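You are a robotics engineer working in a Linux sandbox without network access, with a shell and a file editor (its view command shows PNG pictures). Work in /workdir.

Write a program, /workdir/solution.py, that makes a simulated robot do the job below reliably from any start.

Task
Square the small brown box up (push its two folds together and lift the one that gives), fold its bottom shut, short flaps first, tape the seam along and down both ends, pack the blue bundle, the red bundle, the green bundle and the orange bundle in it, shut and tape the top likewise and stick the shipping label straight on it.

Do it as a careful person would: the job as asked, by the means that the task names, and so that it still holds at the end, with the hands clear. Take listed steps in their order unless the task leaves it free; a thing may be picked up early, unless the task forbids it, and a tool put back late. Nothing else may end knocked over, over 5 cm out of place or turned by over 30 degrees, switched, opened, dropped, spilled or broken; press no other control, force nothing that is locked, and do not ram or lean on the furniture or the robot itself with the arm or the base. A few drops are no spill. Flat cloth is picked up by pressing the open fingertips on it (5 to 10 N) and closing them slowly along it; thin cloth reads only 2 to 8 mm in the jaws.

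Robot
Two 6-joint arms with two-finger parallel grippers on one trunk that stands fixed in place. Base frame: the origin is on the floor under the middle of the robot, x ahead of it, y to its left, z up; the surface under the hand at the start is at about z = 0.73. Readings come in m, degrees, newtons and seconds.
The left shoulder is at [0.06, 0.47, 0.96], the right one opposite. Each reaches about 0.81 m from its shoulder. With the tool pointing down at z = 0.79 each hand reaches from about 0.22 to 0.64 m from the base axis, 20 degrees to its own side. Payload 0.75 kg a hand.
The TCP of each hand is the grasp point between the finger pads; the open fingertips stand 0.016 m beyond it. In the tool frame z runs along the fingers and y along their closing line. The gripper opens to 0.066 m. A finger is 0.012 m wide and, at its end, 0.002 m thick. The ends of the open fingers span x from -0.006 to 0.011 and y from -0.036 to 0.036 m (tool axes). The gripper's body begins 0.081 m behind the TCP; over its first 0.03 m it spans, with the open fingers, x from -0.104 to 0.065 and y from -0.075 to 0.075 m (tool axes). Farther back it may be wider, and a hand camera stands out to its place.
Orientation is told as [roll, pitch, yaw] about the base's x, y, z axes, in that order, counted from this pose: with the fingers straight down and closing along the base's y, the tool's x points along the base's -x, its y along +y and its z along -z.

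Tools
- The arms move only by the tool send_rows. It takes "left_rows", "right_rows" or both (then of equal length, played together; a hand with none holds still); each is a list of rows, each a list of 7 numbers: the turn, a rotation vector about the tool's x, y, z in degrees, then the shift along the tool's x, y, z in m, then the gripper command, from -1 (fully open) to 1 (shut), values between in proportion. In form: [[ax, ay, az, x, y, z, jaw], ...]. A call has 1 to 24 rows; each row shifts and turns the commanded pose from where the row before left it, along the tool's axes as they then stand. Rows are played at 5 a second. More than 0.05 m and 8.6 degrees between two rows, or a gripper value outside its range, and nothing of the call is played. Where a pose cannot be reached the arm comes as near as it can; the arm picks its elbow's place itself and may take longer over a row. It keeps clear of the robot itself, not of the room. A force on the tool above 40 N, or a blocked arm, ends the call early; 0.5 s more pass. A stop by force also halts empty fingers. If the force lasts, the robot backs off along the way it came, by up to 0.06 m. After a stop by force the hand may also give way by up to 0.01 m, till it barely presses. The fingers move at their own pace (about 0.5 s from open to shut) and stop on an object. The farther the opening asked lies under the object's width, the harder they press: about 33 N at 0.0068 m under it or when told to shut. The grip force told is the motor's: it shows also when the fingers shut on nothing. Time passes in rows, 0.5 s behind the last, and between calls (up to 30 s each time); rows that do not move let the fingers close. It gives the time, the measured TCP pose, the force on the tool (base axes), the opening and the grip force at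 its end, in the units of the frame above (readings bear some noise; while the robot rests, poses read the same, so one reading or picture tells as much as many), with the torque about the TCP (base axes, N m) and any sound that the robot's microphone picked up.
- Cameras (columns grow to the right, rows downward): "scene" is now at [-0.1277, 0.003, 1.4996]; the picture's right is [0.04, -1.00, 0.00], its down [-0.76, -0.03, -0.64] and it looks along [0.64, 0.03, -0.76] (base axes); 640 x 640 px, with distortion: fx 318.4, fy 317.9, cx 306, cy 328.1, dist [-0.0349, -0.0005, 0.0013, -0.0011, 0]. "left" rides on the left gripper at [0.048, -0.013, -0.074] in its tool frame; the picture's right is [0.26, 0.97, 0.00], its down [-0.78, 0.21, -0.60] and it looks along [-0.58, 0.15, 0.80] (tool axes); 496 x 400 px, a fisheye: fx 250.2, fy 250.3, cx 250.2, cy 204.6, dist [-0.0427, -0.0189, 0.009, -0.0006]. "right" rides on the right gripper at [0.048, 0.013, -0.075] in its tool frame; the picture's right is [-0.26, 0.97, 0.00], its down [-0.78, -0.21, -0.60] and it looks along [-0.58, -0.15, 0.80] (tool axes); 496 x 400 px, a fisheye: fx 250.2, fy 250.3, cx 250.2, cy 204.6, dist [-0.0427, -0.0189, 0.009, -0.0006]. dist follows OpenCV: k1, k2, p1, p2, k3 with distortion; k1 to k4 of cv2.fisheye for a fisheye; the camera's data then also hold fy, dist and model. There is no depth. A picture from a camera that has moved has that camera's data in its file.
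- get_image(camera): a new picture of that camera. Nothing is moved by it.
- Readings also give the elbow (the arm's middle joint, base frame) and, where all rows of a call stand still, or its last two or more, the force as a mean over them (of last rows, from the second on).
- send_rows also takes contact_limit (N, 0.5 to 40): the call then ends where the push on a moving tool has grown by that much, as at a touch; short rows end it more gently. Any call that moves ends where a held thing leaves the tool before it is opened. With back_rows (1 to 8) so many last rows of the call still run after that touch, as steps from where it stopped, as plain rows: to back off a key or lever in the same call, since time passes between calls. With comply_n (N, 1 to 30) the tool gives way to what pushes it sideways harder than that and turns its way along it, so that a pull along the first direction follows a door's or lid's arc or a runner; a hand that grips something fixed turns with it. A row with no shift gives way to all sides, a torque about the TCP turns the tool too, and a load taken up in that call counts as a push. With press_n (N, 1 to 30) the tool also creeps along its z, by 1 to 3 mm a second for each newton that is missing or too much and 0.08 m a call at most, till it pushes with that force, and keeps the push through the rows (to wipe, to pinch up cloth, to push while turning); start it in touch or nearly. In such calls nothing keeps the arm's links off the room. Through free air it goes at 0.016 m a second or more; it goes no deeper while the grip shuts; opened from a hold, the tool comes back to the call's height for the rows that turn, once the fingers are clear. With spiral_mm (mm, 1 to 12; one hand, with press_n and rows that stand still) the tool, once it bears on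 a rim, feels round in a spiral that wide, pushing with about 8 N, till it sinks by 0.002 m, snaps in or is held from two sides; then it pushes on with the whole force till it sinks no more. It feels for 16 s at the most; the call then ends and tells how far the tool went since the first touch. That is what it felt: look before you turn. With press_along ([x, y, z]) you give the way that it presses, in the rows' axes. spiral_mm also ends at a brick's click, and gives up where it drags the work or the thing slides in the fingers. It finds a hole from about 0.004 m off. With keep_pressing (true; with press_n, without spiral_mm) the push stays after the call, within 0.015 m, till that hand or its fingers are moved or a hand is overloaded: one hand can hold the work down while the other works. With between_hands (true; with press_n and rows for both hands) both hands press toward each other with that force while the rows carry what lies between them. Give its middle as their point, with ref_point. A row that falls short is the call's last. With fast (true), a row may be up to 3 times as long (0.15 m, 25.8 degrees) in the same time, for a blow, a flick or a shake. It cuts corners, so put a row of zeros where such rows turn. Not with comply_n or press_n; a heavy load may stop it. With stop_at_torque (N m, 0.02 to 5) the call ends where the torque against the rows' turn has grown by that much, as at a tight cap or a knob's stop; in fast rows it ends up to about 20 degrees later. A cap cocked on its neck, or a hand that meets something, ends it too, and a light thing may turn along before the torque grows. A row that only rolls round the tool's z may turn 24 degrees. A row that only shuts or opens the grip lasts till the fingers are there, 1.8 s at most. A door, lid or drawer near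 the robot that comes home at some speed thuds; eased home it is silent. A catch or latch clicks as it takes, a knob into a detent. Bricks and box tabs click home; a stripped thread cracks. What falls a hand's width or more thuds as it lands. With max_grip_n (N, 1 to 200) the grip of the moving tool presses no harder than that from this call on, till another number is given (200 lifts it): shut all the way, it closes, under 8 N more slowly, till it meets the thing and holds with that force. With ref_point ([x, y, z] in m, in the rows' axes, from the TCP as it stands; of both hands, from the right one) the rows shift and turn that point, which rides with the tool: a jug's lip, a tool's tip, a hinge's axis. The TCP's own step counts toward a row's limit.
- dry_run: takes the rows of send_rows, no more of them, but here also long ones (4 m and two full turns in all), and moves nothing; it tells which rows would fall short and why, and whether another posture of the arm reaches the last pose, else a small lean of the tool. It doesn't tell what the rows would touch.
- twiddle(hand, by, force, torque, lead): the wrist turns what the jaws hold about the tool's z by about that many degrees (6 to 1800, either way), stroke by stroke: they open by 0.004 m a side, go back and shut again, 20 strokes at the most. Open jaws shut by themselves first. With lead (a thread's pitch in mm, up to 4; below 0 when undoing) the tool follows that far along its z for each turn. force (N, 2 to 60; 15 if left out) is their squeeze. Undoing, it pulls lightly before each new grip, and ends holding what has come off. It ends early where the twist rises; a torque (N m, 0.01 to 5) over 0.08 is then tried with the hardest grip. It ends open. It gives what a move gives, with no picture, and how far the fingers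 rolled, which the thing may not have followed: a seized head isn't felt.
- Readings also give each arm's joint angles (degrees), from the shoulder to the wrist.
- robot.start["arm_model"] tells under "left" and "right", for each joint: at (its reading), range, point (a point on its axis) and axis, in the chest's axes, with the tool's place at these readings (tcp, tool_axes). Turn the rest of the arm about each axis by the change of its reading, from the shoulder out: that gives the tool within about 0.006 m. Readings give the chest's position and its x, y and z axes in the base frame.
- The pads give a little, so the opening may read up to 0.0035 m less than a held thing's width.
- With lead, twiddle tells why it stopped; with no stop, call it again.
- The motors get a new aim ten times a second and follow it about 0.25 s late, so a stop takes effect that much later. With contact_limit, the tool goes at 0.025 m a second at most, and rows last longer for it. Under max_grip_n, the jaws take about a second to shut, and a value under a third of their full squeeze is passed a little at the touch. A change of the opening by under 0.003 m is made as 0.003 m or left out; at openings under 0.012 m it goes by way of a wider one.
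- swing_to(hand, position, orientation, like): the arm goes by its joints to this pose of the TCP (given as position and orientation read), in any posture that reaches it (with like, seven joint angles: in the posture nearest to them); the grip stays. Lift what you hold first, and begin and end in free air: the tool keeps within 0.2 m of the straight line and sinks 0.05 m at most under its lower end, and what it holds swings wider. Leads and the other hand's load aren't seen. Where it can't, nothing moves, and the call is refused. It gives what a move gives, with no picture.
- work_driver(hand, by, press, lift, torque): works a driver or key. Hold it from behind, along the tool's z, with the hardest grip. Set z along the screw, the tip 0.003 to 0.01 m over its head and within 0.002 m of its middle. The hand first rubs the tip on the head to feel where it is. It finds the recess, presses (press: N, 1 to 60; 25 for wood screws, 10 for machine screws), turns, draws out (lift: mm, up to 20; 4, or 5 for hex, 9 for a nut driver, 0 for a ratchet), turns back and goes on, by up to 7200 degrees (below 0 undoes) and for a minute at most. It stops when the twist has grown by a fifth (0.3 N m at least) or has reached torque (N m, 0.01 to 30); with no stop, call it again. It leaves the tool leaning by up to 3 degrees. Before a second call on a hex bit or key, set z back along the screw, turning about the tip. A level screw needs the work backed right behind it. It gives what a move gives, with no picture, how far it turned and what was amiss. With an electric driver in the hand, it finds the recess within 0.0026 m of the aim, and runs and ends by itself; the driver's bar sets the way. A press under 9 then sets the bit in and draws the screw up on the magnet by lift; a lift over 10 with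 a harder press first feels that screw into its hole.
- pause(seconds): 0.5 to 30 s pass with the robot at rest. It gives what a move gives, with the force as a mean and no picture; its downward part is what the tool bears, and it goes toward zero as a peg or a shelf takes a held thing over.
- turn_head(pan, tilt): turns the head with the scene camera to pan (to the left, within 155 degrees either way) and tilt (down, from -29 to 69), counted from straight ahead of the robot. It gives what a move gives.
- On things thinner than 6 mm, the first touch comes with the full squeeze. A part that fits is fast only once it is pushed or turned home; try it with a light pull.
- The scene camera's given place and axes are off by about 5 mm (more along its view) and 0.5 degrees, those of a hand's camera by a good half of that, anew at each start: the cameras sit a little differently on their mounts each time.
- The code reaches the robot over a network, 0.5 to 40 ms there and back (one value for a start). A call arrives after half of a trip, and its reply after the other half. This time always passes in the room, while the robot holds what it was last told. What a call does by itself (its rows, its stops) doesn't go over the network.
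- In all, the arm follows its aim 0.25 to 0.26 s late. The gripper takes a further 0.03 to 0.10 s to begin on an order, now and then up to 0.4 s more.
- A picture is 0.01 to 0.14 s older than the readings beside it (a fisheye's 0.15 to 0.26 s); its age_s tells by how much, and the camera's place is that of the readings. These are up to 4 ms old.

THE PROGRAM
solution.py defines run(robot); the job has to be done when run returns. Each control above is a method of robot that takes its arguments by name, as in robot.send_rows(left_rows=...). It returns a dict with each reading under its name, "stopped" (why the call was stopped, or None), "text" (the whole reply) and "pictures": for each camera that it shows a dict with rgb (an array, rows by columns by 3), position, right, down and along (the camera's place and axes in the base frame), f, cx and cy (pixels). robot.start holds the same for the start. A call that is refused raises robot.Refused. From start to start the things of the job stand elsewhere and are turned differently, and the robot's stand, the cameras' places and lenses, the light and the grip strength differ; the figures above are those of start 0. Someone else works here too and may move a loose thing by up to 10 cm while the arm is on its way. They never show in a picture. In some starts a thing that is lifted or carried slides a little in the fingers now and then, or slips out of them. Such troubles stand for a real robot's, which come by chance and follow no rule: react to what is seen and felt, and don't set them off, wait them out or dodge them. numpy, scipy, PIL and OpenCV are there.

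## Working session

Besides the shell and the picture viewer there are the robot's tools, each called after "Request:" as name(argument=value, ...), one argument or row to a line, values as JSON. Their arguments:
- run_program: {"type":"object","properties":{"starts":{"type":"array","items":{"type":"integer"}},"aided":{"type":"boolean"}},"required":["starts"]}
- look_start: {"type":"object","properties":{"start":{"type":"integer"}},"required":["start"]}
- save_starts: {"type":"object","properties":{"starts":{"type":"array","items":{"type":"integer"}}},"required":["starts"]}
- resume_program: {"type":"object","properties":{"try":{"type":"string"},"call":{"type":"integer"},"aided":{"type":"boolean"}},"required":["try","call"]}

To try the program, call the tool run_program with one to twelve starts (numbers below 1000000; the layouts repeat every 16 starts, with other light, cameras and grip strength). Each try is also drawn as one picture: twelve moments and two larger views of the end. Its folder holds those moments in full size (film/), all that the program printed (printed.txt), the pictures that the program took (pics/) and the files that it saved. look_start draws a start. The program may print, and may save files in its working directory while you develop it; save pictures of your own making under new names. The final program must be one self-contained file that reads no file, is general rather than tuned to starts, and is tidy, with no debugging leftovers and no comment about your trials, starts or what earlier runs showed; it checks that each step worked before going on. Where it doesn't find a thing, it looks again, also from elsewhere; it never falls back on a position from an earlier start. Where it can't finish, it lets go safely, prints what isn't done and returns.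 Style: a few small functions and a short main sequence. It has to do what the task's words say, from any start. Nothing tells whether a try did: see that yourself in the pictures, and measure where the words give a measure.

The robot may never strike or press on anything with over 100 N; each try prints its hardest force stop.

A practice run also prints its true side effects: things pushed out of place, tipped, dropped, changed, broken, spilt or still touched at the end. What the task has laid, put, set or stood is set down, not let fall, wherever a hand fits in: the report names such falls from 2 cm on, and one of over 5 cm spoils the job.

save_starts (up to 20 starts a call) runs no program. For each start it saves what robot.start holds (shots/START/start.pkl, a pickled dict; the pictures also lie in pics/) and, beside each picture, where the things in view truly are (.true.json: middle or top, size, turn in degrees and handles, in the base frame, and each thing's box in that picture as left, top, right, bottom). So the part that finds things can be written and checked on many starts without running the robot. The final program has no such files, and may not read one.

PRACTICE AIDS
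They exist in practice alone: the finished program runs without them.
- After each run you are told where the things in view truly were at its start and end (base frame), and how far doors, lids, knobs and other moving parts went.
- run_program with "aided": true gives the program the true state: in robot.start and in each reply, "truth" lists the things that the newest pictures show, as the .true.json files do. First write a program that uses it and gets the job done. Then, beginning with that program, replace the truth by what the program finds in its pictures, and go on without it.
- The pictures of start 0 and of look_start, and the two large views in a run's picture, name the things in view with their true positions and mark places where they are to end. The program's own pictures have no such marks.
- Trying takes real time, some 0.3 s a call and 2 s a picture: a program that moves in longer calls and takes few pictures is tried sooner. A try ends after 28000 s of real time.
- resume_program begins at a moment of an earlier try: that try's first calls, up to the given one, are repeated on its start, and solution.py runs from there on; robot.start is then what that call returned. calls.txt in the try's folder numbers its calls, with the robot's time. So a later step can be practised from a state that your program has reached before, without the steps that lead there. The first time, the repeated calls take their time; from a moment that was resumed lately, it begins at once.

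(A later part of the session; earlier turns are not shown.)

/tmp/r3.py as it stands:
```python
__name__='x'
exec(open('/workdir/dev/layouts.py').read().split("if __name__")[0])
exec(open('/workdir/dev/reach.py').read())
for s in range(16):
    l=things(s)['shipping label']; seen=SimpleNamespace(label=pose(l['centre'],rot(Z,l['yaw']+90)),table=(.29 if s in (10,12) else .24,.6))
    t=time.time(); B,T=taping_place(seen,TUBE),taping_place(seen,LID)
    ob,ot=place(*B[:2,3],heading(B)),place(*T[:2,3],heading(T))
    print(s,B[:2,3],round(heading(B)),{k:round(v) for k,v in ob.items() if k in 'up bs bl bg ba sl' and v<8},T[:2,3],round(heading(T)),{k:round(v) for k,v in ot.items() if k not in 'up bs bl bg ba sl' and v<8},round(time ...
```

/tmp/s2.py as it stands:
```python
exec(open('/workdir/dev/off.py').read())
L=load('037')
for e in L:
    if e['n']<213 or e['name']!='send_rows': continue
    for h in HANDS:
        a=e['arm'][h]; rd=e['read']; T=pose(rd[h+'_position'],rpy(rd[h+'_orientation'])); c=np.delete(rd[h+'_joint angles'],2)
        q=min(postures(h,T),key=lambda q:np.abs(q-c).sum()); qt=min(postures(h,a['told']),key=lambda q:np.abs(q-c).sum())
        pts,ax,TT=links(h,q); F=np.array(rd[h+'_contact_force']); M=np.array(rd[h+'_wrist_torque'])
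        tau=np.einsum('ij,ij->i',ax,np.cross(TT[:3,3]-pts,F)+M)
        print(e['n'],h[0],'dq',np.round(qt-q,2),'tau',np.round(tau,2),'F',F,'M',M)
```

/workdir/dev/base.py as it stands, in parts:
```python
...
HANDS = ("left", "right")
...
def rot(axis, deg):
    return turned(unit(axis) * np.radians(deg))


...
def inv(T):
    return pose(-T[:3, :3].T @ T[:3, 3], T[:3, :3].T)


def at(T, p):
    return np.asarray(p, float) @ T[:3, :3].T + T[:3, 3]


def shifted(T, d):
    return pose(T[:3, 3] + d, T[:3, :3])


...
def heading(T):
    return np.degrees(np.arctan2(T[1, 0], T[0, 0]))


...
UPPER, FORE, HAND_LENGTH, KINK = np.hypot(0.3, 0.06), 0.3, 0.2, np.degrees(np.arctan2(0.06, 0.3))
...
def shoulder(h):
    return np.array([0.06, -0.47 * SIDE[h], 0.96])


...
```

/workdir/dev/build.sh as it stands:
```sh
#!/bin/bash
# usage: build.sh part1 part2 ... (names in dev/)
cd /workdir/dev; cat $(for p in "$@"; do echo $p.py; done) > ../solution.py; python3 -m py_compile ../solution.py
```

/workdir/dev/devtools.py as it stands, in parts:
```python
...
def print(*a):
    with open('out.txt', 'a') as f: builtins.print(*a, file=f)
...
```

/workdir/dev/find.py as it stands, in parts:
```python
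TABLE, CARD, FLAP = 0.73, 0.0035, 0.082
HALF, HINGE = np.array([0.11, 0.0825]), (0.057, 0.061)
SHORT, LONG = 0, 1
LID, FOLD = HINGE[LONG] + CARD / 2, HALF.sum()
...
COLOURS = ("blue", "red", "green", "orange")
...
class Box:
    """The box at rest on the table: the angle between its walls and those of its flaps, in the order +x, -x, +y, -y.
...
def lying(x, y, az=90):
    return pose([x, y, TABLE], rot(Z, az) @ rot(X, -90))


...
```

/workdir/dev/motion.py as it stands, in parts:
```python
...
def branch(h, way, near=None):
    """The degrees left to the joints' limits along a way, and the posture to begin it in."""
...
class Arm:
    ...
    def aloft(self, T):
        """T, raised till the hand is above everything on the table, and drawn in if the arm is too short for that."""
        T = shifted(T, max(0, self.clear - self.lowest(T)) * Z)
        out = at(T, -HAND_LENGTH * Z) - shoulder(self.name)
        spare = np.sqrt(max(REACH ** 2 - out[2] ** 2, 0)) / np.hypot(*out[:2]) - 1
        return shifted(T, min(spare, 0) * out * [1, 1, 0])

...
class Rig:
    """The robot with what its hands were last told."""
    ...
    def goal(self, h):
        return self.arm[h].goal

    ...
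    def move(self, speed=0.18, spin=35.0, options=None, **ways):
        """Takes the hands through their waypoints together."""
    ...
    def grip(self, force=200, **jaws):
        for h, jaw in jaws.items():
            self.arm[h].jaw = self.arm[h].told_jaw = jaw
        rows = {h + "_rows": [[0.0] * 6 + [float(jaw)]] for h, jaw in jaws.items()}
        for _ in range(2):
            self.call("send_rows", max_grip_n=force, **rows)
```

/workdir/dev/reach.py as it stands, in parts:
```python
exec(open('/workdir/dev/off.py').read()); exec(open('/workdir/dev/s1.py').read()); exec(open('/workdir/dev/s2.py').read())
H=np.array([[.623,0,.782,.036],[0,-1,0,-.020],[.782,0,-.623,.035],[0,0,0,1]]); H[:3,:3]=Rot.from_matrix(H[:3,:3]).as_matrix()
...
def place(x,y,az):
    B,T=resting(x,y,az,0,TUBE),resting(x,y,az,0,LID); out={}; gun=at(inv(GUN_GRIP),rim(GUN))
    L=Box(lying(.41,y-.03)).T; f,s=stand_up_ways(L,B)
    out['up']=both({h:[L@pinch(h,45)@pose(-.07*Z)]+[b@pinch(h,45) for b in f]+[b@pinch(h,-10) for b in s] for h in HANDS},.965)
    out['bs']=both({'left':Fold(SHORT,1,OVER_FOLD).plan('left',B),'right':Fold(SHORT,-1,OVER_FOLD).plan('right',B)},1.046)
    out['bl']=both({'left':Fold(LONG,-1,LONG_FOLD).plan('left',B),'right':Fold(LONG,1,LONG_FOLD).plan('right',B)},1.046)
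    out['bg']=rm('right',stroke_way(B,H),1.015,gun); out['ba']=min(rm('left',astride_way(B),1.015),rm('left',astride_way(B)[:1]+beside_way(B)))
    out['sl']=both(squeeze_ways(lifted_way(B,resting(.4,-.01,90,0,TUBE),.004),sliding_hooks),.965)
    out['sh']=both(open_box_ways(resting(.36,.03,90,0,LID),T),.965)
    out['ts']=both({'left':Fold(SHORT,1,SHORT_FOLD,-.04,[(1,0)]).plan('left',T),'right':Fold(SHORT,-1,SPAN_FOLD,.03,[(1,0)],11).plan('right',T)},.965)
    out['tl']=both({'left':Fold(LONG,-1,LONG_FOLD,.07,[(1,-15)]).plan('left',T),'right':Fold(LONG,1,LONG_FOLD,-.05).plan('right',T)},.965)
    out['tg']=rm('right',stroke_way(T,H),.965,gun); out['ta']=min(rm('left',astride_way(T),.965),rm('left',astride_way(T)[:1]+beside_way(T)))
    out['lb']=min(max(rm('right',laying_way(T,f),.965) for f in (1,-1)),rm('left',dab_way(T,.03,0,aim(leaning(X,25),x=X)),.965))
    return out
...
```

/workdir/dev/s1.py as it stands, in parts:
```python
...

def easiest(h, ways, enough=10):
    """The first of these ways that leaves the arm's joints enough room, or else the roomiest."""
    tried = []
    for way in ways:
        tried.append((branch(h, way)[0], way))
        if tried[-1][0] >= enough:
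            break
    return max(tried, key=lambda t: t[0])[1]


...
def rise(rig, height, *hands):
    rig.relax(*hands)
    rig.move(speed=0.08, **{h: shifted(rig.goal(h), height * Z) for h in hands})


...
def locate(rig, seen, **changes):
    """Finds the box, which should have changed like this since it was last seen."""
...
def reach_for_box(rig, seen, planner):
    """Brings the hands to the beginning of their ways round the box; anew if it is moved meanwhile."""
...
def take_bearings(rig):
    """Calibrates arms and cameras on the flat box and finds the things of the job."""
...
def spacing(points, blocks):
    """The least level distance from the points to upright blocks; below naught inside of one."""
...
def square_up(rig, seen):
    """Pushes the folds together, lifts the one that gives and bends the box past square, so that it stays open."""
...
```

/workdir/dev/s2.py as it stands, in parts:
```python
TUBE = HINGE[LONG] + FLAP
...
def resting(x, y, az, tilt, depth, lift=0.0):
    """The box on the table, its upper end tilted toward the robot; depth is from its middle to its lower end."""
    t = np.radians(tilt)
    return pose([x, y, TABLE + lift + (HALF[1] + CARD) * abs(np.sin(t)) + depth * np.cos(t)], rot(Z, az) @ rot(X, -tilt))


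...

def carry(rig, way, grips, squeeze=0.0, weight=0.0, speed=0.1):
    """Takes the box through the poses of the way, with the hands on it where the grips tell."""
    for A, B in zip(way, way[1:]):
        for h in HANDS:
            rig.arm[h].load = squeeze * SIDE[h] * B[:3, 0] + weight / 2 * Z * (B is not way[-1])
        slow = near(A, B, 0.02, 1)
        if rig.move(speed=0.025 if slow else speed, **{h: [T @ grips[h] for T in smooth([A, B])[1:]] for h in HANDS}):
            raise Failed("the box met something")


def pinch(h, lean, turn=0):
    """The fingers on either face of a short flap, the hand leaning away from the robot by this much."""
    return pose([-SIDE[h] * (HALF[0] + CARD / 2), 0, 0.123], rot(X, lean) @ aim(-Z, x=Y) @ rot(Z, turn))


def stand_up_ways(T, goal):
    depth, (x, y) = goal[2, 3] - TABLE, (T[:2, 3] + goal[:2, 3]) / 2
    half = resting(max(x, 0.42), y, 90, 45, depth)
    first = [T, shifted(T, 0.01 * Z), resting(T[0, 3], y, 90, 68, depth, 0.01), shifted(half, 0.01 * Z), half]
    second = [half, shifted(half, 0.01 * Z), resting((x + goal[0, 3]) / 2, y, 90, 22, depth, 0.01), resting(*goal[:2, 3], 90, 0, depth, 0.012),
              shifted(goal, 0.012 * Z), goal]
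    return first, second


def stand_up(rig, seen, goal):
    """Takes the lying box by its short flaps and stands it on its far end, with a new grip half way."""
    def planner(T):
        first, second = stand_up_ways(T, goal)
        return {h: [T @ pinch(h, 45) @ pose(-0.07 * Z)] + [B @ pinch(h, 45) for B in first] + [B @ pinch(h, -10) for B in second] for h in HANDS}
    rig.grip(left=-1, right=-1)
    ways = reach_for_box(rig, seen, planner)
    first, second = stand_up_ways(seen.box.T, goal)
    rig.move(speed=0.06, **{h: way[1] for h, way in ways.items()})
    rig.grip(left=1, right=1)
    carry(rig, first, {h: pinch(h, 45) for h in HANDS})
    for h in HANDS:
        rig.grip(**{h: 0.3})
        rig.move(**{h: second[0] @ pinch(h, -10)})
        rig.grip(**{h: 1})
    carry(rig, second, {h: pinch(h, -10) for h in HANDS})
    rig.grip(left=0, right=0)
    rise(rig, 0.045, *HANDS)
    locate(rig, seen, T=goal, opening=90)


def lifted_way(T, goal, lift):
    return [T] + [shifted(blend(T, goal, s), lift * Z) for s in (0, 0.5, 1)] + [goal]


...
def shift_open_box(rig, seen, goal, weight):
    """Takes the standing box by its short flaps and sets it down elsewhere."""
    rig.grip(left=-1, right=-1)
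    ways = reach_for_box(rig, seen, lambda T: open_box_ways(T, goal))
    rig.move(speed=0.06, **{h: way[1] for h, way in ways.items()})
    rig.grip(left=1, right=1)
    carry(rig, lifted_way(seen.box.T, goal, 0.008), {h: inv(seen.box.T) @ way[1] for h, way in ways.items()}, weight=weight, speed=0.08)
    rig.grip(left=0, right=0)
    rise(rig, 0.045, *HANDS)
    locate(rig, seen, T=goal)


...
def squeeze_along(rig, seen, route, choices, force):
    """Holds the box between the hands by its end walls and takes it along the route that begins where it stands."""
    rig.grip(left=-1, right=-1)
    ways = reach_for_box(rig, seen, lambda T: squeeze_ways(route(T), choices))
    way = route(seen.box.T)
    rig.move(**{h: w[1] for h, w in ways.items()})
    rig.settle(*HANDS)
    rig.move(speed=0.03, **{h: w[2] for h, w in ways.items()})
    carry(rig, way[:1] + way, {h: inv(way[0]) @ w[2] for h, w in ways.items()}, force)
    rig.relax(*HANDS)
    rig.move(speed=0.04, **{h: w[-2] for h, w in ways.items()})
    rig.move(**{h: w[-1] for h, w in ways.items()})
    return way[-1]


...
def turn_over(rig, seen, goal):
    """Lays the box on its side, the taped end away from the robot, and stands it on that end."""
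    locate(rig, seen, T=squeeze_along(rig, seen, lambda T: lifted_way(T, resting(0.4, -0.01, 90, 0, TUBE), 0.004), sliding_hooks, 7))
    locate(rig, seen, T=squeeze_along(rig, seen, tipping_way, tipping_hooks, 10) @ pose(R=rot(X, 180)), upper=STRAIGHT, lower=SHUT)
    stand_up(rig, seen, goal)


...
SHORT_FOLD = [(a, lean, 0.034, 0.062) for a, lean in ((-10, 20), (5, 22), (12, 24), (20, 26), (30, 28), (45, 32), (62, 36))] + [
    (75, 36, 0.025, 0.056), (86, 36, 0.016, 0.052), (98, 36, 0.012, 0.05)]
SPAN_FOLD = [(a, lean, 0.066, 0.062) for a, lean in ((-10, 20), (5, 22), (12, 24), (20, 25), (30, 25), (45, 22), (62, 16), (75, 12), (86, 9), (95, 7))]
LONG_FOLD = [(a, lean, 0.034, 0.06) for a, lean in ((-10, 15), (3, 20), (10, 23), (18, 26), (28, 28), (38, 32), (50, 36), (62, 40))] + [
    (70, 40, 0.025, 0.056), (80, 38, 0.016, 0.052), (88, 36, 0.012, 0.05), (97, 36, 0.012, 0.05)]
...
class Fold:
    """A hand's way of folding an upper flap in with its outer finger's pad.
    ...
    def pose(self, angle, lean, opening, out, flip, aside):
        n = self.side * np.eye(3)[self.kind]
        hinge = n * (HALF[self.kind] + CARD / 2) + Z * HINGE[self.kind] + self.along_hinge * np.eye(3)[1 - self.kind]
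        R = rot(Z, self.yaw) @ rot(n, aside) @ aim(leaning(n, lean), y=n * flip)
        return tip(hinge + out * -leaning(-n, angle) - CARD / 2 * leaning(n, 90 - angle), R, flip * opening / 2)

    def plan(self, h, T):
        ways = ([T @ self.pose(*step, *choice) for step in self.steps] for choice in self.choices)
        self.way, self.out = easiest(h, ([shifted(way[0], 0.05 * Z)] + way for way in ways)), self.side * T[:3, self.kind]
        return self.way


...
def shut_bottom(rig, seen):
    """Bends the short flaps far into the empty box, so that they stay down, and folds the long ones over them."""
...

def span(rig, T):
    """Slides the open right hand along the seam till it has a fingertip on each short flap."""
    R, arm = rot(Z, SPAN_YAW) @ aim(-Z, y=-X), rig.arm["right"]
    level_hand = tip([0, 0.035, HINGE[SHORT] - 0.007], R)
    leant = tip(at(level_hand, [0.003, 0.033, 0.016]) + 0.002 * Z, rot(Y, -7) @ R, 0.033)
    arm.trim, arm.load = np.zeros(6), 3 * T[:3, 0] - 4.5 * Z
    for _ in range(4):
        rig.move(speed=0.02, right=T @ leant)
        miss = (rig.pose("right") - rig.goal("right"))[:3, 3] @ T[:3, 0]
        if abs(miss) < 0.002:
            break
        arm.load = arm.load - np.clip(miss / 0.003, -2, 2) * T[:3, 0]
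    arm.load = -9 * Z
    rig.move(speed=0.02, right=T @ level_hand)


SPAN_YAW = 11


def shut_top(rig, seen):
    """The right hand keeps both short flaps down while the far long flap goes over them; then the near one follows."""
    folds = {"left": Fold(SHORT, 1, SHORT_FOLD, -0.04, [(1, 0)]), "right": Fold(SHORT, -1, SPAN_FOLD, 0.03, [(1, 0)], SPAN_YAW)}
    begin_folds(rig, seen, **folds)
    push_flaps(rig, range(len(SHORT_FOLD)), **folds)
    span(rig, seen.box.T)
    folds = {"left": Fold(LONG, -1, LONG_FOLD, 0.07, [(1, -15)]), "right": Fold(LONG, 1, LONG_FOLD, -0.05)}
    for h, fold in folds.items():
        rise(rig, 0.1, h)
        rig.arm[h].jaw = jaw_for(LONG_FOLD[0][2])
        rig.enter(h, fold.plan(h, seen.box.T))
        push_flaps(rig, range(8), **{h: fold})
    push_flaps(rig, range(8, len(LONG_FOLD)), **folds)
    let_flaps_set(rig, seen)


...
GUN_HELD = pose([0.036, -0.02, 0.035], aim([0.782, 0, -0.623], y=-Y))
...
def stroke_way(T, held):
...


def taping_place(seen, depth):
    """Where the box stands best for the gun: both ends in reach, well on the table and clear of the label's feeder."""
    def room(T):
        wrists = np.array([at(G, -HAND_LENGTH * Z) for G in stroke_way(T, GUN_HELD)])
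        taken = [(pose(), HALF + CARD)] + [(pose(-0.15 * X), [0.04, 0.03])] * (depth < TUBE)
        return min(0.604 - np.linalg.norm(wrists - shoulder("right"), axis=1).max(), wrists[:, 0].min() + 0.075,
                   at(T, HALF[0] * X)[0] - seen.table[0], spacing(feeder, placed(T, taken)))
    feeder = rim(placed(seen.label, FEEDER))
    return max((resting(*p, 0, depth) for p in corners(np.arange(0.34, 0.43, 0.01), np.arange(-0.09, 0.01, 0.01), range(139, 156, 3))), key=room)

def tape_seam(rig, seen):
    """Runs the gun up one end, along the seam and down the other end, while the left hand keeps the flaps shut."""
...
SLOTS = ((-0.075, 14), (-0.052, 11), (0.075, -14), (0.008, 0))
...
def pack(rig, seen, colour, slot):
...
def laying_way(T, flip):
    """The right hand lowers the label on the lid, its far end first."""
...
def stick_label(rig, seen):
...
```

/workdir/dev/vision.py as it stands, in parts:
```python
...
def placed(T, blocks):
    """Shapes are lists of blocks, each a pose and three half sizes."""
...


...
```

```bash
cd /workdir; cat > /tmp/r4.py <<'E'
__name__='x'
exec(open('/workdir/dev/reach.py').read())
def show(n,h,w,clear=.965):
    a=Arm(h); a.clear=clear; w=[a.aloft(w[0])]+w
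    print(n,h,[round(1000*(.604-np.linalg.norm(at(T,-.2*Z)-shoulder(h)))) for T in w], round(branch(h,w)[0]))
for g in ((.38,-.01,151),(.36,-.01,151),(.39,-.04,148),(.40,-.08,145)):
    T=resting(*g,0,LID); print(g)
    show('ts','right',Fold(SHORT,-1,SPAN_FOLD,.03,[(1,0)],11).plan('right',T))
    show('ts','left',Fold(SHORT,1,SHORT_FOLD,-.04,[(1,0)]).plan('left',T))
    show('tl','left',Fold(LONG,-1,LONG_FOLD,.07,[(1,-15)]).plan('left',T))
    show('lb','right',laying_way(T,1));show('lb','right',laying_way(T,-1))
E
python3 /tmp/r4.py
```

```text
(0.38, -0.01, 151)
ts right [19, -12, 3, 5, 5, 7, 11, 23, 38, 49, 56, 61] -99
ts left [149, 154, 175, 169, 170, 170, 171, 176, 183, 191, 198, 203] 12
tl left [138, 143, 163, 165, 166, 168, 169, 172, 176, 179, 182, 184, 184, 186] 46
lb right [19, 14, 19, 15, 13, 11, 11] 5
lb right [19, 20, 24, 21, 18, 17, 16] 7
(0.36, -0.01, 151)
ts right [19, 2, 18, 20, 20, 21, 26, 37, 52, 62, 69, 73] 5
ts left [156, 162, 183, 177, 178, 179, 179, 185, 192, 199, 206, 211] 8
tl left [150, 155, 176, 177, 179, 181, 182, 185, 189, 193, 196, 198, 198, 200] 48
lb right [22, 31, 35, 32, 30, 28, 28] 11
lb right [27, 36, 41, 37, 35, 33, 33] 12
(0.39, -0.04, 148)
ts right [19, 5, 21, 23, 23, 25, 29, 41, 56, 67, 74, 79] 8
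ts left [124, 129, 149, 142, 143, 144, 144, 149, 156, 163, 170, 175] 22
tl left [108, 112, 132, 133, 134, 136, 136, 139, 142, 146, 148, 149, 150, 151] 40
lb right [23, 32, 37, 33, 31, 29, 29] 11
lb right [28, 38, 42, 39, 36, 35, 34] 13
(0.4, -0.08, 145)
ts right [23, 25, 42, 44, 44, 46, 51, 63, 79, 90, 98, 103] 19
ts left [90, 95, 114, 107, 108, 108, 107, 112, 119, 126, 133, 138] 32
tl left [70, 74, 92, 93, 94, 95, 96, 98, 101, 104, 106, 107, 108, 109] 33
lb right [43, 53, 58, 54, 51, 50, 49] 16
lb right [48, 58, 63, 59, 56, 55, 54] 16
```

```bash
cd /workdir; python3 - <<'E'
s=open('dev/s2.py').read()
s=s.replace('''        return min(0.604 - np.linalg.norm(wrists - shoulder("right"), axis=1).max(), wrists[:, 0].min() + 0.075,
                   at(T, HALF[0] * X)[0] - seen.table[0], spacing(feeder, placed(T, taken)))
''','''        left, right = (np.linalg.norm((T[:3, 3] - shoulder(h))[:2]) for h in HANDS)
        return min(0.604 - np.linalg.norm(wrists - shoulder("right"), axis=1).max(), wrists[:, 0].min() + 0.075, 0.67 - left, 0.555 - right,
                   at(T, HALF[0] * X)[0] - seen.table[0], spacing(feeder, placed(T, taken)))
''')
old=s[s.index("def stand_up_ways"):s.index("def lifted_way")]
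new='''def stand_up_ways(T, goal):
    depth, y = goal[2, 3] - TABLE, max((T[1, 3] + goal[1, 3]) / 2, -0.05)
    half = resting(0.42, y, 90, 45, depth)
    first = [T, shifted(T, 0.01 * Z), resting(T[0, 3], y, 90, 68, depth, 0.01), shifted(half, 0.01 * Z), half]
    second = [half, shifted(half, 0.01 * Z), resting(0.4, y, 90, 22, depth, 0.01), resting(*goal[:2, 3], 90, 0, depth, 0.012), shifted(goal, 0.012 * Z), goal]
    return first, second


def stand_up(rig, seen, goal):
    """Takes the lying box by its short flaps and stands it on its far end, with a new grip half way."""
    def planner(T):
        first, second = stand_up_ways(T, goal)
        return {h: easiest(h, ([T @ pinch(h, 45) @ pose(-0.07 * Z)] + [B @ pinch(h, 45) for B in first] + [B @ pinch(h, lean) for B in second]
                               for lean in (-10, 0, 12, 24))) for h in HANDS}
    rig.grip(left=-1, right=-1)
    ways = reach_for_box(rig, seen, planner)
    first, second = stand_up_ways(seen.box.T, goal)
    rig.move(speed=0.06, **{h: way[1] for h, way in ways.items()})
    rig.grip(left=1, right=1)
    carry(rig, first)
    for h, way in ways.items():
        rig.grip(**{h: 0.3})
        rig.move(**{h: way[len(first) + 1]})
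        rig.grip(**{h: 1})
    carry(rig, second)
    rig.grip(left=0, right=0)
    rise(rig, 0.045, *HANDS)
    locate(rig, seen, T=goal, opening=90)


'''
s=s.replace(old,new)
s=s.replace('''def carry(rig, way, grips, squeeze=0.0, weight=0.0, speed=0.1):
    """Takes the box through the poses of the way, with the hands on it where the grips tell."""
''','''def carry(rig, way, squeeze=0.0, weight=0.0, speed=0.1):
    """Takes the box, which both hands hold, through the poses of the way."""
    grips = {h: inv(way[0]) @ rig.goal(h) for h in HANDS}
''')
s=s.replace("carry(rig, lifted_way(seen.box.T, goal, 0.008), {h: inv(seen.box.T) @ way[1] for h, way in ways.items()}, weight=weight, speed=0.08)","carry(rig, lifted_way(seen.box.T, goal, 0.008), weight=weight, speed=0.08)")
s=s.replace("carry(rig, way[:1] + way, {h: inv(way[0]) @ w[2] for h, w in ways.items()}, force)","carry(rig, way[:1] + way, force)")
open('dev/s2.py','w').write(s)
s=open('dev/s1.py').read()
s=s.replace("def easiest(h, ways, enough=10):","def easiest(h, ways, enough=14):")
open('dev/s1.py','w').write(s)
s=open('dev/reach.py').read()
s=s.replace("L=Box(lying(.41,y-.03)).T","L=Box(lying(.41,-.15)).T").replace("{h:[L@pinch(h,45)@pose(-.07*Z)]+[b@pinch(h,45) for b in f]+[b@pinch(h,-10) for b in s] for h in HANDS}","{h:easiest(h,([L@pinch(h,45)@pose(-.07*Z)]+[b@pinch(h,45) for b in f]+[b@pinch(h,l) for b in s] for l in (-10,0,12,24))) for h in HANDS}")
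open('dev/reach.py','w').write(s)
E
python3 /tmp/r3.py
cat > dev/t3.py <<'E'
@guarded
def run(robot):
    rig = Rig(robot)
    seen = take_bearings(rig)
    square_up(rig, seen)
    stand_up(rig, seen, taping_place(seen, TUBE))
    shut_bottom(rig, seen)
    tape_seam(rig, seen)
    turn_over(rig, seen, resting(0.36, 0.03, 90, 0, LID))
    for colour, slot in zip(COLOURS, SLOTS):
        pack(rig, seen, colour, slot)
    shift_open_box(rig, seen, taping_place(seen, LID), 10)
    shut_top(rig, seen)
    tape_seam(rig, seen)
    stick_label(rig, seen)
    print('DONE')
E
dev/build.sh base motion vision find s1 s2 devtools t3
```

```text
0 [ 0.38 -0.08] 145 {} [ 0.39 -0.07] 145 {} 1.1
1 [ 0.38 -0.08] 145 {} [ 0.39 -0.07] 145 {} 1.1
2 [ 0.38 -0.08] 145 {} [ 0.39 -0.07] 145 {} 1.1
3 [ 0.38 -0.06] 145 {} [ 0.39 -0.06] 151 {} 1.0
4 [ 0.38 -0.08] 145 {} [ 0.39 -0.07] 145 {} 1.1
5 [ 0.38 -0.07] 145 {} [ 0.38 -0.05] 148 {} 1.1
6 [ 0.38 -0.08] 145 {} [ 0.39 -0.07] 148 {} 1.1
7 [ 0.38 -0.08] 145 {} [ 0.39 -0.07] 145 {} 1.1
8 [ 0.38 -0.08] 145 {} [ 0.39 -0.07] 145 {} 1.1
9 [ 0.38 -0.08] 145 {} [ 0.39 -0.07] 145 {} 1.1
10 [ 0.4  -0.08] 142 {'up': -99} [ 0.41 -0.07] 142 {} 1.1
11 [ 0.38 -0.07] 145 {} [ 0.38 -0.03] 154 {'ts': -99, 'lb': 6} 1.1
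12 [ 0.4  -0.08] 142 {'up': -99} [ 0.41 -0.07] 142 {} 1.1
13 [ 0.38 -0.08] 145 {} [ 0.39 -0.07] 145 {} 1.1
14 [ 0.38 -0.08] 145 {} [ 0.39 -0.07] 145 {} 1.1
15 [ 0.38 -0.08] 145 {} [ 0.39 -0.07] 145 {} 1.1
```

```bash
cd /workdir; cat > /tmp/r4.py <<'E'
__name__='x'
exec(open('/workdir/dev/reach.py').read())
def show(n,h,w,clear=.965):
    a=Arm(h); a.clear=clear; w=[a.aloft(w[0])]+w
    print(n,h,[round(1000*(.604-np.linalg.norm(at(T,-.2*Z)-shoulder(h)))) for T in w], round(branch(h,w)[0]))
B=resting(.4,-.08,142,0,TUBE); L=Box(lying(.41,-.15)).T; f,s=stand_up_ways(L,B)
for h in HANDS:
  for l in (-10,0,12,24): show(l,h,[L@pinch(h,45)@pose(-.07*Z)]+[b@pinch(h,45) for b in f]+[b@pinch(h,l) for b in s])
for g in ((.38,-.03,154),(.37,-.02,151)):
    T=resting(*g,0,LID); print(g)
    show('ts','right',Fold(SHORT,-1,SPAN_FOLD,.03,[(1,0)],11).plan('right',T))
E
python3 /tmp/r4.py
```

```text
-10 left [68, 92, 89, 89, 143, 62, 66, 161, 158, 100, 16, -6, -1] -99
0 left [68, 92, 89, 89, 143, 62, 66, 146, 142, 80, -4, 7, 12] -99
12 left [68, 92, 89, 89, 143, 62, 66, 126, 122, 57, -26, 23, 28] -99
24 left [68, 92, 89, 89, 143, 62, 66, 105, 100, 35, -46, 40, 45] -99
-10 right [336, 388, 379, 379, 229, 133, 138, 251, 247, 177, 124, 46, 51] 24
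0 right [336, 388, 379, 379, 229, 133, 138, 232, 228, 154, 99, 14, 19] 18
12 right [336, 388, 379, 379, 229, 133, 138, 208, 203, 127, 73, -21, -16] -99
24 right [336, 388, 379, 379, 229, 133, 138, 182, 177, 102, 49, -52, -48] -99
(0.38, -0.03, 154)
ts right [19, -9, 7, 9, 9, 11, 17, 30, 48, 59, 68, 73] -99
(0.37, -0.02, 151)
ts right [19, 1, 17, 19, 18, 20, 25, 36, 52, 62, 70, 75] 2
```

```bash
cd /workdir; python3 - <<'E'
s=open('dev/s2.py').read()
s=s.replace('''        wrists = np.array([at(G, -HAND_LENGTH * Z) for G in stroke_way(T, GUN_HELD)])
        taken = [(pose(), HALF + CARD)] + [(pose(-0.15 * X), [0.04, 0.03])] * (depth < TUBE)
        left, right = (np.linalg.norm((T[:3, 3] - shoulder(h))[:2]) for h in HANDS)
        return min(0.604 - np.linalg.norm(wrists - shoulder("right"), axis=1).max(), wrists[:, 0].min() + 0.075, 0.67 - left, 0.555 - right,
                   at(T, HALF[0] * X)[0] - seen.table[0], spacing(feeder, placed(T, taken)))
''','''        way, taken = stroke_way(T, GUN_HELD), [(pose(), HALF + CARD)]
        if depth < TUBE:
            way.append(shifted(T @ SPANNER.pose(*SPAN_FOLD[0], 1, 0), 0.04 * Z))
            taken.append((pose(-0.15 * X), [0.04, 0.03]))
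        wrists = np.array([at(G, -HAND_LENGTH * Z) for G in way])
        return min(0.604 - np.linalg.norm(wrists - shoulder("right"), axis=1).max(), wrists[:, 0].min() + 0.075,
                   0.67 - np.linalg.norm((T[:3, 3] - shoulder("left"))[:2]), at(T, HALF[0] * X)[0] - seen.table[0], spacing(feeder, placed(T, taken)))
''')
s=s.replace("resting(*goal[:2, 3], 90, 0, depth, 0.012), shifted(goal, 0.012 * Z), goal]","\n              resting(goal[0, 3], y, (90 + heading(goal)) / 2, 0, depth, 0.012), shifted(goal, 0.012 * Z), goal]").replace("depth, 0.01), \n","depth, 0.01),\n")
s=s.replace("([shifted(way[0], 0.05 * Z)] + way for way in ways)","([shifted(way[0], 0.04 * Z)] + way for way in ways)")
s=s.replace("SPAN_YAW = 11\n\n\n","")
s=s.replace("def span(rig, T):","SPANNER = Fold(SHORT, -1, SPAN_FOLD, 0.03, [(1, 0)], 11)\n\n\ndef span(rig, T):").replace("rot(Z, SPAN_YAW)","rot(Z, SPANNER.yaw)").replace("Fold(SHORT, -1, SPAN_FOLD, 0.03, [(1, 0)], SPAN_YAW)","SPANNER")
open('dev/s2.py','w').write(s)
E
python3 /tmp/r3.py; dev/build.sh base motion vision find s1 s2 devtools t3
```

```text
0 [ 0.38 -0.08] 145 {} [ 0.38 -0.08] 145 {} 1.1
1 [ 0.38 -0.08] 145 {} [ 0.38 -0.08] 145 {} 1.1
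2 [ 0.38 -0.08] 145 {} [ 0.38 -0.08] 145 {} 1.1
3 [ 0.38 -0.06] 145 {} [ 0.38 -0.06] 148 {} 1.2
4 [ 0.38 -0.08] 145 {} [ 0.38 -0.08] 145 {} 1.1
5 [ 0.38 -0.07] 145 {} [ 0.38 -0.05] 145 {} 1.1
6 [ 0.38 -0.08] 145 {} [ 0.38 -0.06] 145 {} 1.1
7 [ 0.38 -0.08] 145 {} [ 0.38 -0.08] 145 {} 1.1
8 [ 0.38 -0.08] 145 {} [ 0.38 -0.08] 145 {} 1.1
9 [ 0.38 -0.08] 145 {} [ 0.38 -0.08] 145 {} 1.2
10 [ 0.4  -0.08] 142 {} [ 0.41 -0.07] 142 {} 1.2
11 [ 0.38 -0.07] 145 {} [ 0.37 -0.02] 148 {'tg': 7} 1.1
12 [ 0.4  -0.08] 142 {} [ 0.41 -0.07] 142 {} 1.2
13 [ 0.38 -0.08] 145 {} [ 0.38 -0.08] 145 {} 1.1
14 [ 0.38 -0.08] 145 {} [ 0.38 -0.08] 145 {} 1.1
15 [ 0.38 -0.08] 145 {} [ 0.38 -0.08] 145 {} 1.1
```

Request:
run_program(
  starts=[15,3,10,11],
  aided=true,
)

```text
start 15: the program ran to its end; ended at 283 s after 246 calls; force stops 0; side effects: none; picture: runs/071_start15/film.png
truly, at the start (base frame, m): small brown box middle [0.446, 0.022, 0.732], turned -90.0 degrees; blue bundle middle [0.291, 0.351, 0.78], turned -101.0 degrees; small brown box inside top [0.391, 0.022, 0.816], turned -90.0 degrees; red bundle middle [0.411, 0.281, 0.78], turned -86.0 degrees; green bundle middle [0.484, 0.33, 0.78], turned -79.0 degrees; orange bundle middle [0.586, 0.354, 0.78], turned 112.0 degrees; shipping label middle [0.521, -0.34, 0.805], turned -90.0 degrees; small brown box left bottom flap middle [0.347, 0.05, 0.739], turned to 0.0 degrees (shut 90.0, open 0.0); small brown box front bottom flap middle [0.343, 0.022, 0.732], turned to 0.0 degrees (shut 90.0, open 0.0); small brown box left wall middle [0.446, 0.05, 0.739], turned to 2.0 degrees (shut 90.0, open 0.0); small brown box back bottom flap middle [0.343, -0.142, 0.741], turned to 0.0 degrees (shut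 90.0, open 0.0); small brown box back wall middle [0.446, -0.142, 0.741], turned to 178.0 degrees (shut 90.0, open 0.0); small brown box left top flap middle [0.545, 0.05, 0.739], turned to 0.0 degrees (shut 90.0, open 0.0); small brown box front top flap middle [0.549, 0.022, 0.732], turned to 0.0 degrees (shut 90.0, open 0.0); small brown box back top flap middle [0.549, -0.142, 0.741], turned to 0.0 degrees (shut 90.0, open 0.0); leaflet middle [0.735, -0.06, 0.863], turned -90.0 degrees
truly, at the end (base frame, m): small brown box middle [0.336, -0.151, 0.874], turned -35.0 degrees; blue bundle middle [0.291, 0.351, 0.78], turned -101.0 degrees; small brown box inside top [0.384, -0.082, 0.929], turned -35.0 degrees; red bundle middle [0.406, 0.338, 0.78], turned -87.0 degrees; green bundle middle [0.484, 0.33, 0.78], turned -79.0 degrees; orange bundle middle [0.586, 0.354, 0.78], turned 112.0 degrees; shipping label middle [0.521, -0.34, 0.805], turned -90.0 degrees; small brown box right bottom flap middle [0.476, -0.145, 0.973], turned to 0.7 degrees (shut 90.0, open 0.0); small brown box left bottom flap middle [0.292, -0.019, 0.973], turned to -0.2 degrees (shut 90.0, open 0.0); small brown box right wall middle [0.476, -0.145, 0.874], turned to 89.6 degrees (shut 90.0, open 0.0); small brown box left wall middle [0.292, -0.019, 0.874], turned to 89.6 degrees (shut 90.0, open 0.0); small brown box back bottom flap middle [0.432, -0.013, 0.977], turned to 0.0 degrees (shut 90.0, open 0.0); small brown box front bottom flap middle [0.336, -0.151, 0.977], turned to 0.1 degrees (shut 90.0, open 0.0); small brown box back wall middle [0.432, -0.013, 0.874], turned to 90.4 degrees (shut 90.0, open 0.0); small brown box right top flap middle [0.476, -0.146, 0.775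], turned to -0.0 degrees (shut 90.0, open 0.0); small brown box left top flap middle [0.292, -0.019, 0.775], turned to 0.0 degrees (shut 90.0, open 0.0)
truly, parts that move: small brown box left bottom flap turns from 90 (shut) to 0 (open) degrees: 0 at the start, -0.4 to 2 on the way, -0.2 at the end; small brown box front bottom flap turns from 90 (shut) to 0 (open) degrees: 0 at the start, 0 to 0.1 on the way, 0.1 at the end; small brown box left wall turns from 90 (shut) to 0 (open) degrees: 2 at the start, 2 to 135 on the way, 89.6 at the end; small brown box back bottom flap turns from 90 (shut) to 0 (open) degrees: 0 at the start, 0 to 0 on the way, 0 at the end; small brown box back wall turns from 90 (shut) to 0 (open) degrees: 178 at the start, 45 to 178 on the way, 90.4 at the end; small brown box left top flap turns from 90 (shut) to 0 (open) degrees: 0 at the start, 0 to 0 on the way, 0 at the end; small brown box front top flap turns from 90 (shut) to 0 (open) degrees: 0 at the start, 0 to 0.2 on the way, 0.2 at the end; small brown box back top flap turns from 90 (shut) to 0 (open) degrees: 0 at the start, 0 to 0.7 on the way, 0.7 at the end

start 3: the program ran to its end; ended at 383 s after 300 calls; force stops 0; side effects: none; picture: runs/071_start3/film.png
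truly, at the start (base frame, m): small brown box middle [0.446, 0.072, 0.732], turned -90.0 degrees; blue bundle middle [0.28, 0.12, 0.78], turned 89.0 degrees; small brown box inside top [0.391, 0.072, 0.816], turned -90.0 degrees; red bundle middle [0.352, 0.299, 0.78], turned -39.0 degrees; green bundle middle [0.505, 0.282, 0.78], turned -95.0 degrees; orange bundle middle [0.636, 0.353, 0.78], turned -141.0 degrees; shipping label middle [0.391, -0.267, 0.805], turned -105.0 degrees; small brown box back bottom flap middle [0.343, -0.092, 0.741], turned to 0.0 degrees (shut 90.0, open 0.0); small brown box back wall middle [0.446, -0.092, 0.741], turned to 178.0 degrees (shut 90.0, open 0.0); small brown box front bottom flap middle [0.343, 0.072, 0.732], turned to 0.0 degrees (shut 90.0, open 0.0); small brown box left bottom flap middle [0.347, 0.1, 0.739], turned to 0.0 degrees (shut 90.0, open 0.0); label feeder middle [0.416, -0.274, 0.767], turned -105.0 degrees; small brown box left wall middle [0.446, 0.1, 0.739], turned to 2.0 degrees (shut 90.0, open 0.0); small brown box back top flap middle [0.549, -0.092, 0.741], turned to 0.0 degrees (shut 90.0, open 0.0); small brown box front top flap middle [0.549, 0.072, 0.732], turned to 0.0 degrees (shut 90.0, open 0.0); small brown box left top flap middle [0.545, 0.1, 0.739], turned to 0.0 degrees (shut 90.0, open 0.0)
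truly, at the end (base frame, m): small brown box middle [0.336, -0.141, 0.874], turned -37.0 degrees; blue bundle middle [0.281, 0.344, 0.78], turned 88.0 degrees; small brown box inside top [0.387, -0.074, 0.929], turned -37.0 degrees; red bundle middle [0.412, 0.428, 0.78], turned -38.0 degrees; green bundle middle [0.529, 0.408, 0.78], turned -94.0 degrees; orange bundle middle [0.636, 0.353, 0.78], turned -141.0 degrees; shipping label middle [0.391, -0.267, 0.805], turned -105.0 degrees; red tape gun middle [0.514, -0.432, 0.759], turned 2.0 degrees; label feeder middle [0.416, -0.274, 0.767], turned -105.0 degrees; small brown box front bottom flap middle [0.356, -0.114, 0.96], turned to 53.4 degrees (shut 90.0, open 0.0); small brown box right bottom flap middle [0.442, -0.115, 0.929], turned to 91.9 degrees (shut 90.0, open 0.0); small brown box right wall middle [0.476, -0.14, 0.874], turned to 90.5 degrees (shut 90.0, open 0.0); small brown box front top flap middle [0.337, -0.14, 0.771], turned to 1.7 degrees (shut 90.0, open 0.0); small brown box right top flap middle [0.476, -0.14, 0.775], turned to -0.0 degrees (shut 90.0, open 0.0); small brown box back bottom flap middle [0.416, -0.032, 0.96], turned to 53.4 degrees (shut 90.0, open 0.0)
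truly, parts that move: small brown box back bottom flap turns from 90 (shut) to 0 (open) degrees: 0 at the start, -0.4 to 90.3 on the way, 53.4 at the end; small brown box back wall turns from 90 (shut) to 0 (open) degrees: 178 at the start, 45 to 178 on the way, 89.5 at the end; small brown box front bottom flap turns from 90 (shut) to 0 (open) degrees: 0 at the start, -0.3 to 90.4 on the way, 53.4 at the end; small brown box left bottom flap turns from 90 (shut) to 0 (open) degrees: 0 at the start, -1.1 to 149.2 on the way, 90.9 at the end; small brown box left wall turns from 90 (shut) to 0 (open) degrees: 2 at the start, 2 to 135 on the way, 90.5 at the end; small brown box back top flap turns from 90 (shut) to 0 (open) degrees: 0 at the start, -0.2 to 1.5 on the way, 0.1 at the end; small brown box front top flap turns from 90 (shut) to 0 (open) degrees: 0 at the start, 0 to 3.3 on the way, 1.7 at the end; small brown box left top flap turns from 90 (shut) to 0 (open) degrees: 0 at the start, 0 to 0 on the way, 0 at the end

start 10: the program ran to its end; ended at 944 s after 819 calls; force stops 1, the hardest at 40 N; side effects: none; picture: runs/071_start10/film.png
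truly, at the start (base frame, m): blue bundle middle [0.375, 0.277, 0.78], turned -120.0 degrees; small brown box inside top [0.4, -0.02, 0.816], turned -89.0 degrees; red bundle middle [0.466, 0.21, 0.78], turned -91.0 degrees; green bundle middle [0.533, 0.315, 0.78], turned -88.0 degrees; orange bundle middle [0.688, 0.216, 0.78], turned 59.0 degrees; shipping label middle [0.546, -0.38, 0.805], turned -83.0 degrees; small brown box back bottom flap middle [0.355, -0.185, 0.741], turned to 0.0 degrees (shut 90.0, open 0.0); small brown box front bottom flap middle [0.352, -0.021, 0.732], turned to 0.0 degrees (shut 90.0, open 0.0); small brown box left bottom flap middle [0.356, 0.007, 0.739], turned to 0.0 degrees (shut 90.0, open 0.0); small brown box back wall middle [0.457, -0.184, 0.741], turned to 178.0 degrees (shut 90.0, open 0.0); small brown box left wall middle [0.454, 0.009, 0.739], turned to 2.0 degrees (shut 90.0, open 0.0); small brown box back top flap middle [0.56, -0.182, 0.741], turned to 0.0 degrees (shut 90.0, open 0.0); small brown box front top flap middle [0.557, -0.018, 0.732], turned to 0.0 degrees (shut 90.0, open 0.0); small brown box left top flap middle [0.553, 0.01, 0.739], turned to 0.0 degrees (shut 90.0, open 0.0); label feeder middle [0.571, -0.377, 0.767], turned -83.0 degrees
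truly, at the end (base frame, m): small brown box middle [0.466, -0.003, 0.792], turned -38.0 degrees; blue bundle middle [0.48, -0.13, 0.787], turned -129.0 degrees; red bundle middle [0.453, -0.103, 0.787], turned -128.0 degrees; green bundle middle [0.351, -0.023, 0.787], turned -127.0 degrees; orange bundle middle [0.398, -0.059, 0.786], turned 52.0 degrees; shipping label middle [0.546, -0.38, 0.805], turned -83.0 degrees; label feeder middle [0.571, -0.377, 0.767], turned -83.0 degrees; red tape gun middle [0.517, -0.661, 0.759], turned 175.0 degrees; small brown box back top flap middle [0.382, -0.109, 0.879], turned to 52.2 degrees (shut 90.0, open 0.0); small brown box back wall middle [0.362, -0.135, 0.792], turned to 89.6 degrees (shut 90.0, open 0.0); small brown box right top flap middle [0.469, -0.112, 0.851], turned to 87.7 degrees (shut 90.0, open 0.0); small brown box right wall middle [0.502, -0.138, 0.792], turned to 90.4 degrees (shut 90.0, open 0.0)
truly, parts that move: small brown box back bottom flap turns from 90 (shut) to 0 (open) degrees: 0 at the start, 0 to 90.4 on the way, 90 at the end; small brown box front bottom flap turns from 90 (shut) to 0 (open) degrees: 0 at the start, 0 to 90.4 on the way, 90 at the end; small brown box left bottom flap turns from 90 (shut) to 0 (open) degrees: 0 at the start, -1 to 149.4 on the way, 89.7 at the end; small brown box back wall turns from 90 (shut) to 0 (open) degrees: 178 at the start, 45 to 178 on the way, 89.6 at the end; small brown box left wall turns from 90 (shut) to 0 (open) degrees: 2 at the start, 2 to 135 on the way, 90.4 at the end; small brown box back top flap turns from 90 (shut) to 0 (open) degrees: 0 at the start, -1.5 to 90.3 on the way, 52.2 at the end; small brown box front top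 flap turns from 90 (shut) to 0 (open) degrees: 0 at the start, 0 to 90.3 on the way, 51.8 at the end; small brown box left top flap turns from 90 (shut) to 0 (open) degrees: 0 at the start, -1.9 to 100.6 on the way, 87.7 at the end

start 11: the program ran to its end; ended at 496 s after 457 calls; force stops 0; side effects: none; picture: runs/071_start11/film.png
truly, at the start (base frame, m): blue bundle middle [0.311, 0.423, 0.78], turned 71.0 degrees; small brown box inside top [0.395, 0.153, 0.816], turned -91.0 degrees; red bundle middle [0.414, 0.355, 0.78], turned -113.0 degrees; green bundle middle [0.507, 0.4, 0.78], turned -96.0 degrees; orange bundle middle [0.643, 0.45, 0.78], turned 106.0 degrees; shipping label middle [0.534, -0.215, 0.805], turned -87.0 degrees; small brown box back bottom flap middle [0.345, -0.012, 0.741], turned to 0.0 degrees (shut 90.0, open 0.0); small brown box front bottom flap middle [0.347, 0.153, 0.732], turned to 0.0 degrees (shut 90.0, open 0.0); small brown box left bottom flap middle [0.352, 0.181, 0.739], turned to 0.0 degrees (shut 90.0, open 0.0); small brown box back wall middle [0.447, -0.013, 0.741], turned to 178.0 degrees (shut 90.0, open 0.0); small brown box left wall middle [0.45, 0.179, 0.739], turned to 2.0 degrees (shut 90.0, open 0.0); small brown box back top flap middle [0.55, -0.015, 0.741], turned to 0.0 degrees (shut 90.0, open 0.0); small brown box front top flap middle [0.553, 0.15, 0.732], turned to 0.0 degrees (shut 90.0, open 0.0); small brown box left top flap middle [0.549, 0.178, 0.739], turned to 0.0 degrees (shut 90.0, open 0.0); label feeder middle [0.56, -0.214, 0.767], turned -87.0 degrees
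truly, at the end (base frame, m): small brown box middle [0.326, -0.151, 0.874], turned -36.0 degrees; blue bundle middle [0.311, 0.423, 0.78], turned 71.0 degrees; small brown box inside top [0.375, -0.083, 0.929], turned -36.0 degrees; red bundle middle [0.419, 0.47, 0.78], turned -112.0 degrees; green bundle middle [0.507, 0.403, 0.78], turned -94.0 degrees; orange bundle middle [0.643, 0.45, 0.78], turned 106.0 degrees; shipping label middle [0.534, -0.215, 0.805], turned -87.0 degrees; small brown box right bottom flap middle [0.465, -0.148, 0.973], turned to -0.5 degrees (shut 90.0, open 0.0); small brown box left bottom flap middle [0.283, -0.016, 0.973], turned to -1.4 degrees (shut 90.0, open 0.0); small brown box right wall middle [0.465, -0.148, 0.874], turned to 90.9 degrees (shut 90.0, open 0.0); small brown box left wall middle [0.284, -0.016, 0.874], turned to 90.9 degrees (shut 90.0, open 0.0); small brown box back bottom flap middle [0.423, -0.013, 0.977], turned to 0.1 degrees (shut 90.0, open 0.0); small brown box front bottom flap middle [0.326, -0.151, 0.977], turned to 0.0 degrees (shut 90.0, open 0.0); small brown box back wall middle [0.423, -0.013, 0.874], turned to 89.1 degrees (shut 90.0, open 0.0); small brown box right top flap middle [0.465, -0.148, 0.775], turned to 0.4 degrees (shut 90.0, open 0.0); small brown box left top flap middle [0.284, -0.016, 0.775], turned to 0.0 degrees (shut 90.0, open 0.0)
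truly, parts that move: small brown box back bottom flap turns from 90 (shut) to 0 (open) degrees: 0 at the start, 0 to 0.1 on the way, 0.1 at the end; small brown box front bottom flap turns from 90 (shut) to 0 (open) degrees: 0 at the start, 0 to 0.1 on the way, 0 at the end; small brown box left bottom flap turns from 90 (shut) to 0 (open) degrees: 0 at the start, -1.5 to 0.5 on the way, -1.4 at the end; small brown box back wall turns from 90 (shut) to 0 (open) degrees: 178 at the start, 45.8 to 178 on the way, 89.1 at the end; small brown box left wall turns from 90 (shut) to 0 (open) degrees: 2 at the start, 2 to 134.2 on the way, 90.9 at the end; small brown box back top flap turns from 90 (shut) to 0 (open) degrees: 0 at the start, 0 to 0.1 on the way, 0.1 at the end; small brown box front top flap turns from 90 (shut) to 0 (open) degrees: 0 at the start, 0 to 0.1 on the way, 0.1 at the end; small brown box left top flap turns from 90 (shut) to 0 (open) degrees: 0 at the start, 0 to 0 on the way, 0 at the end
```

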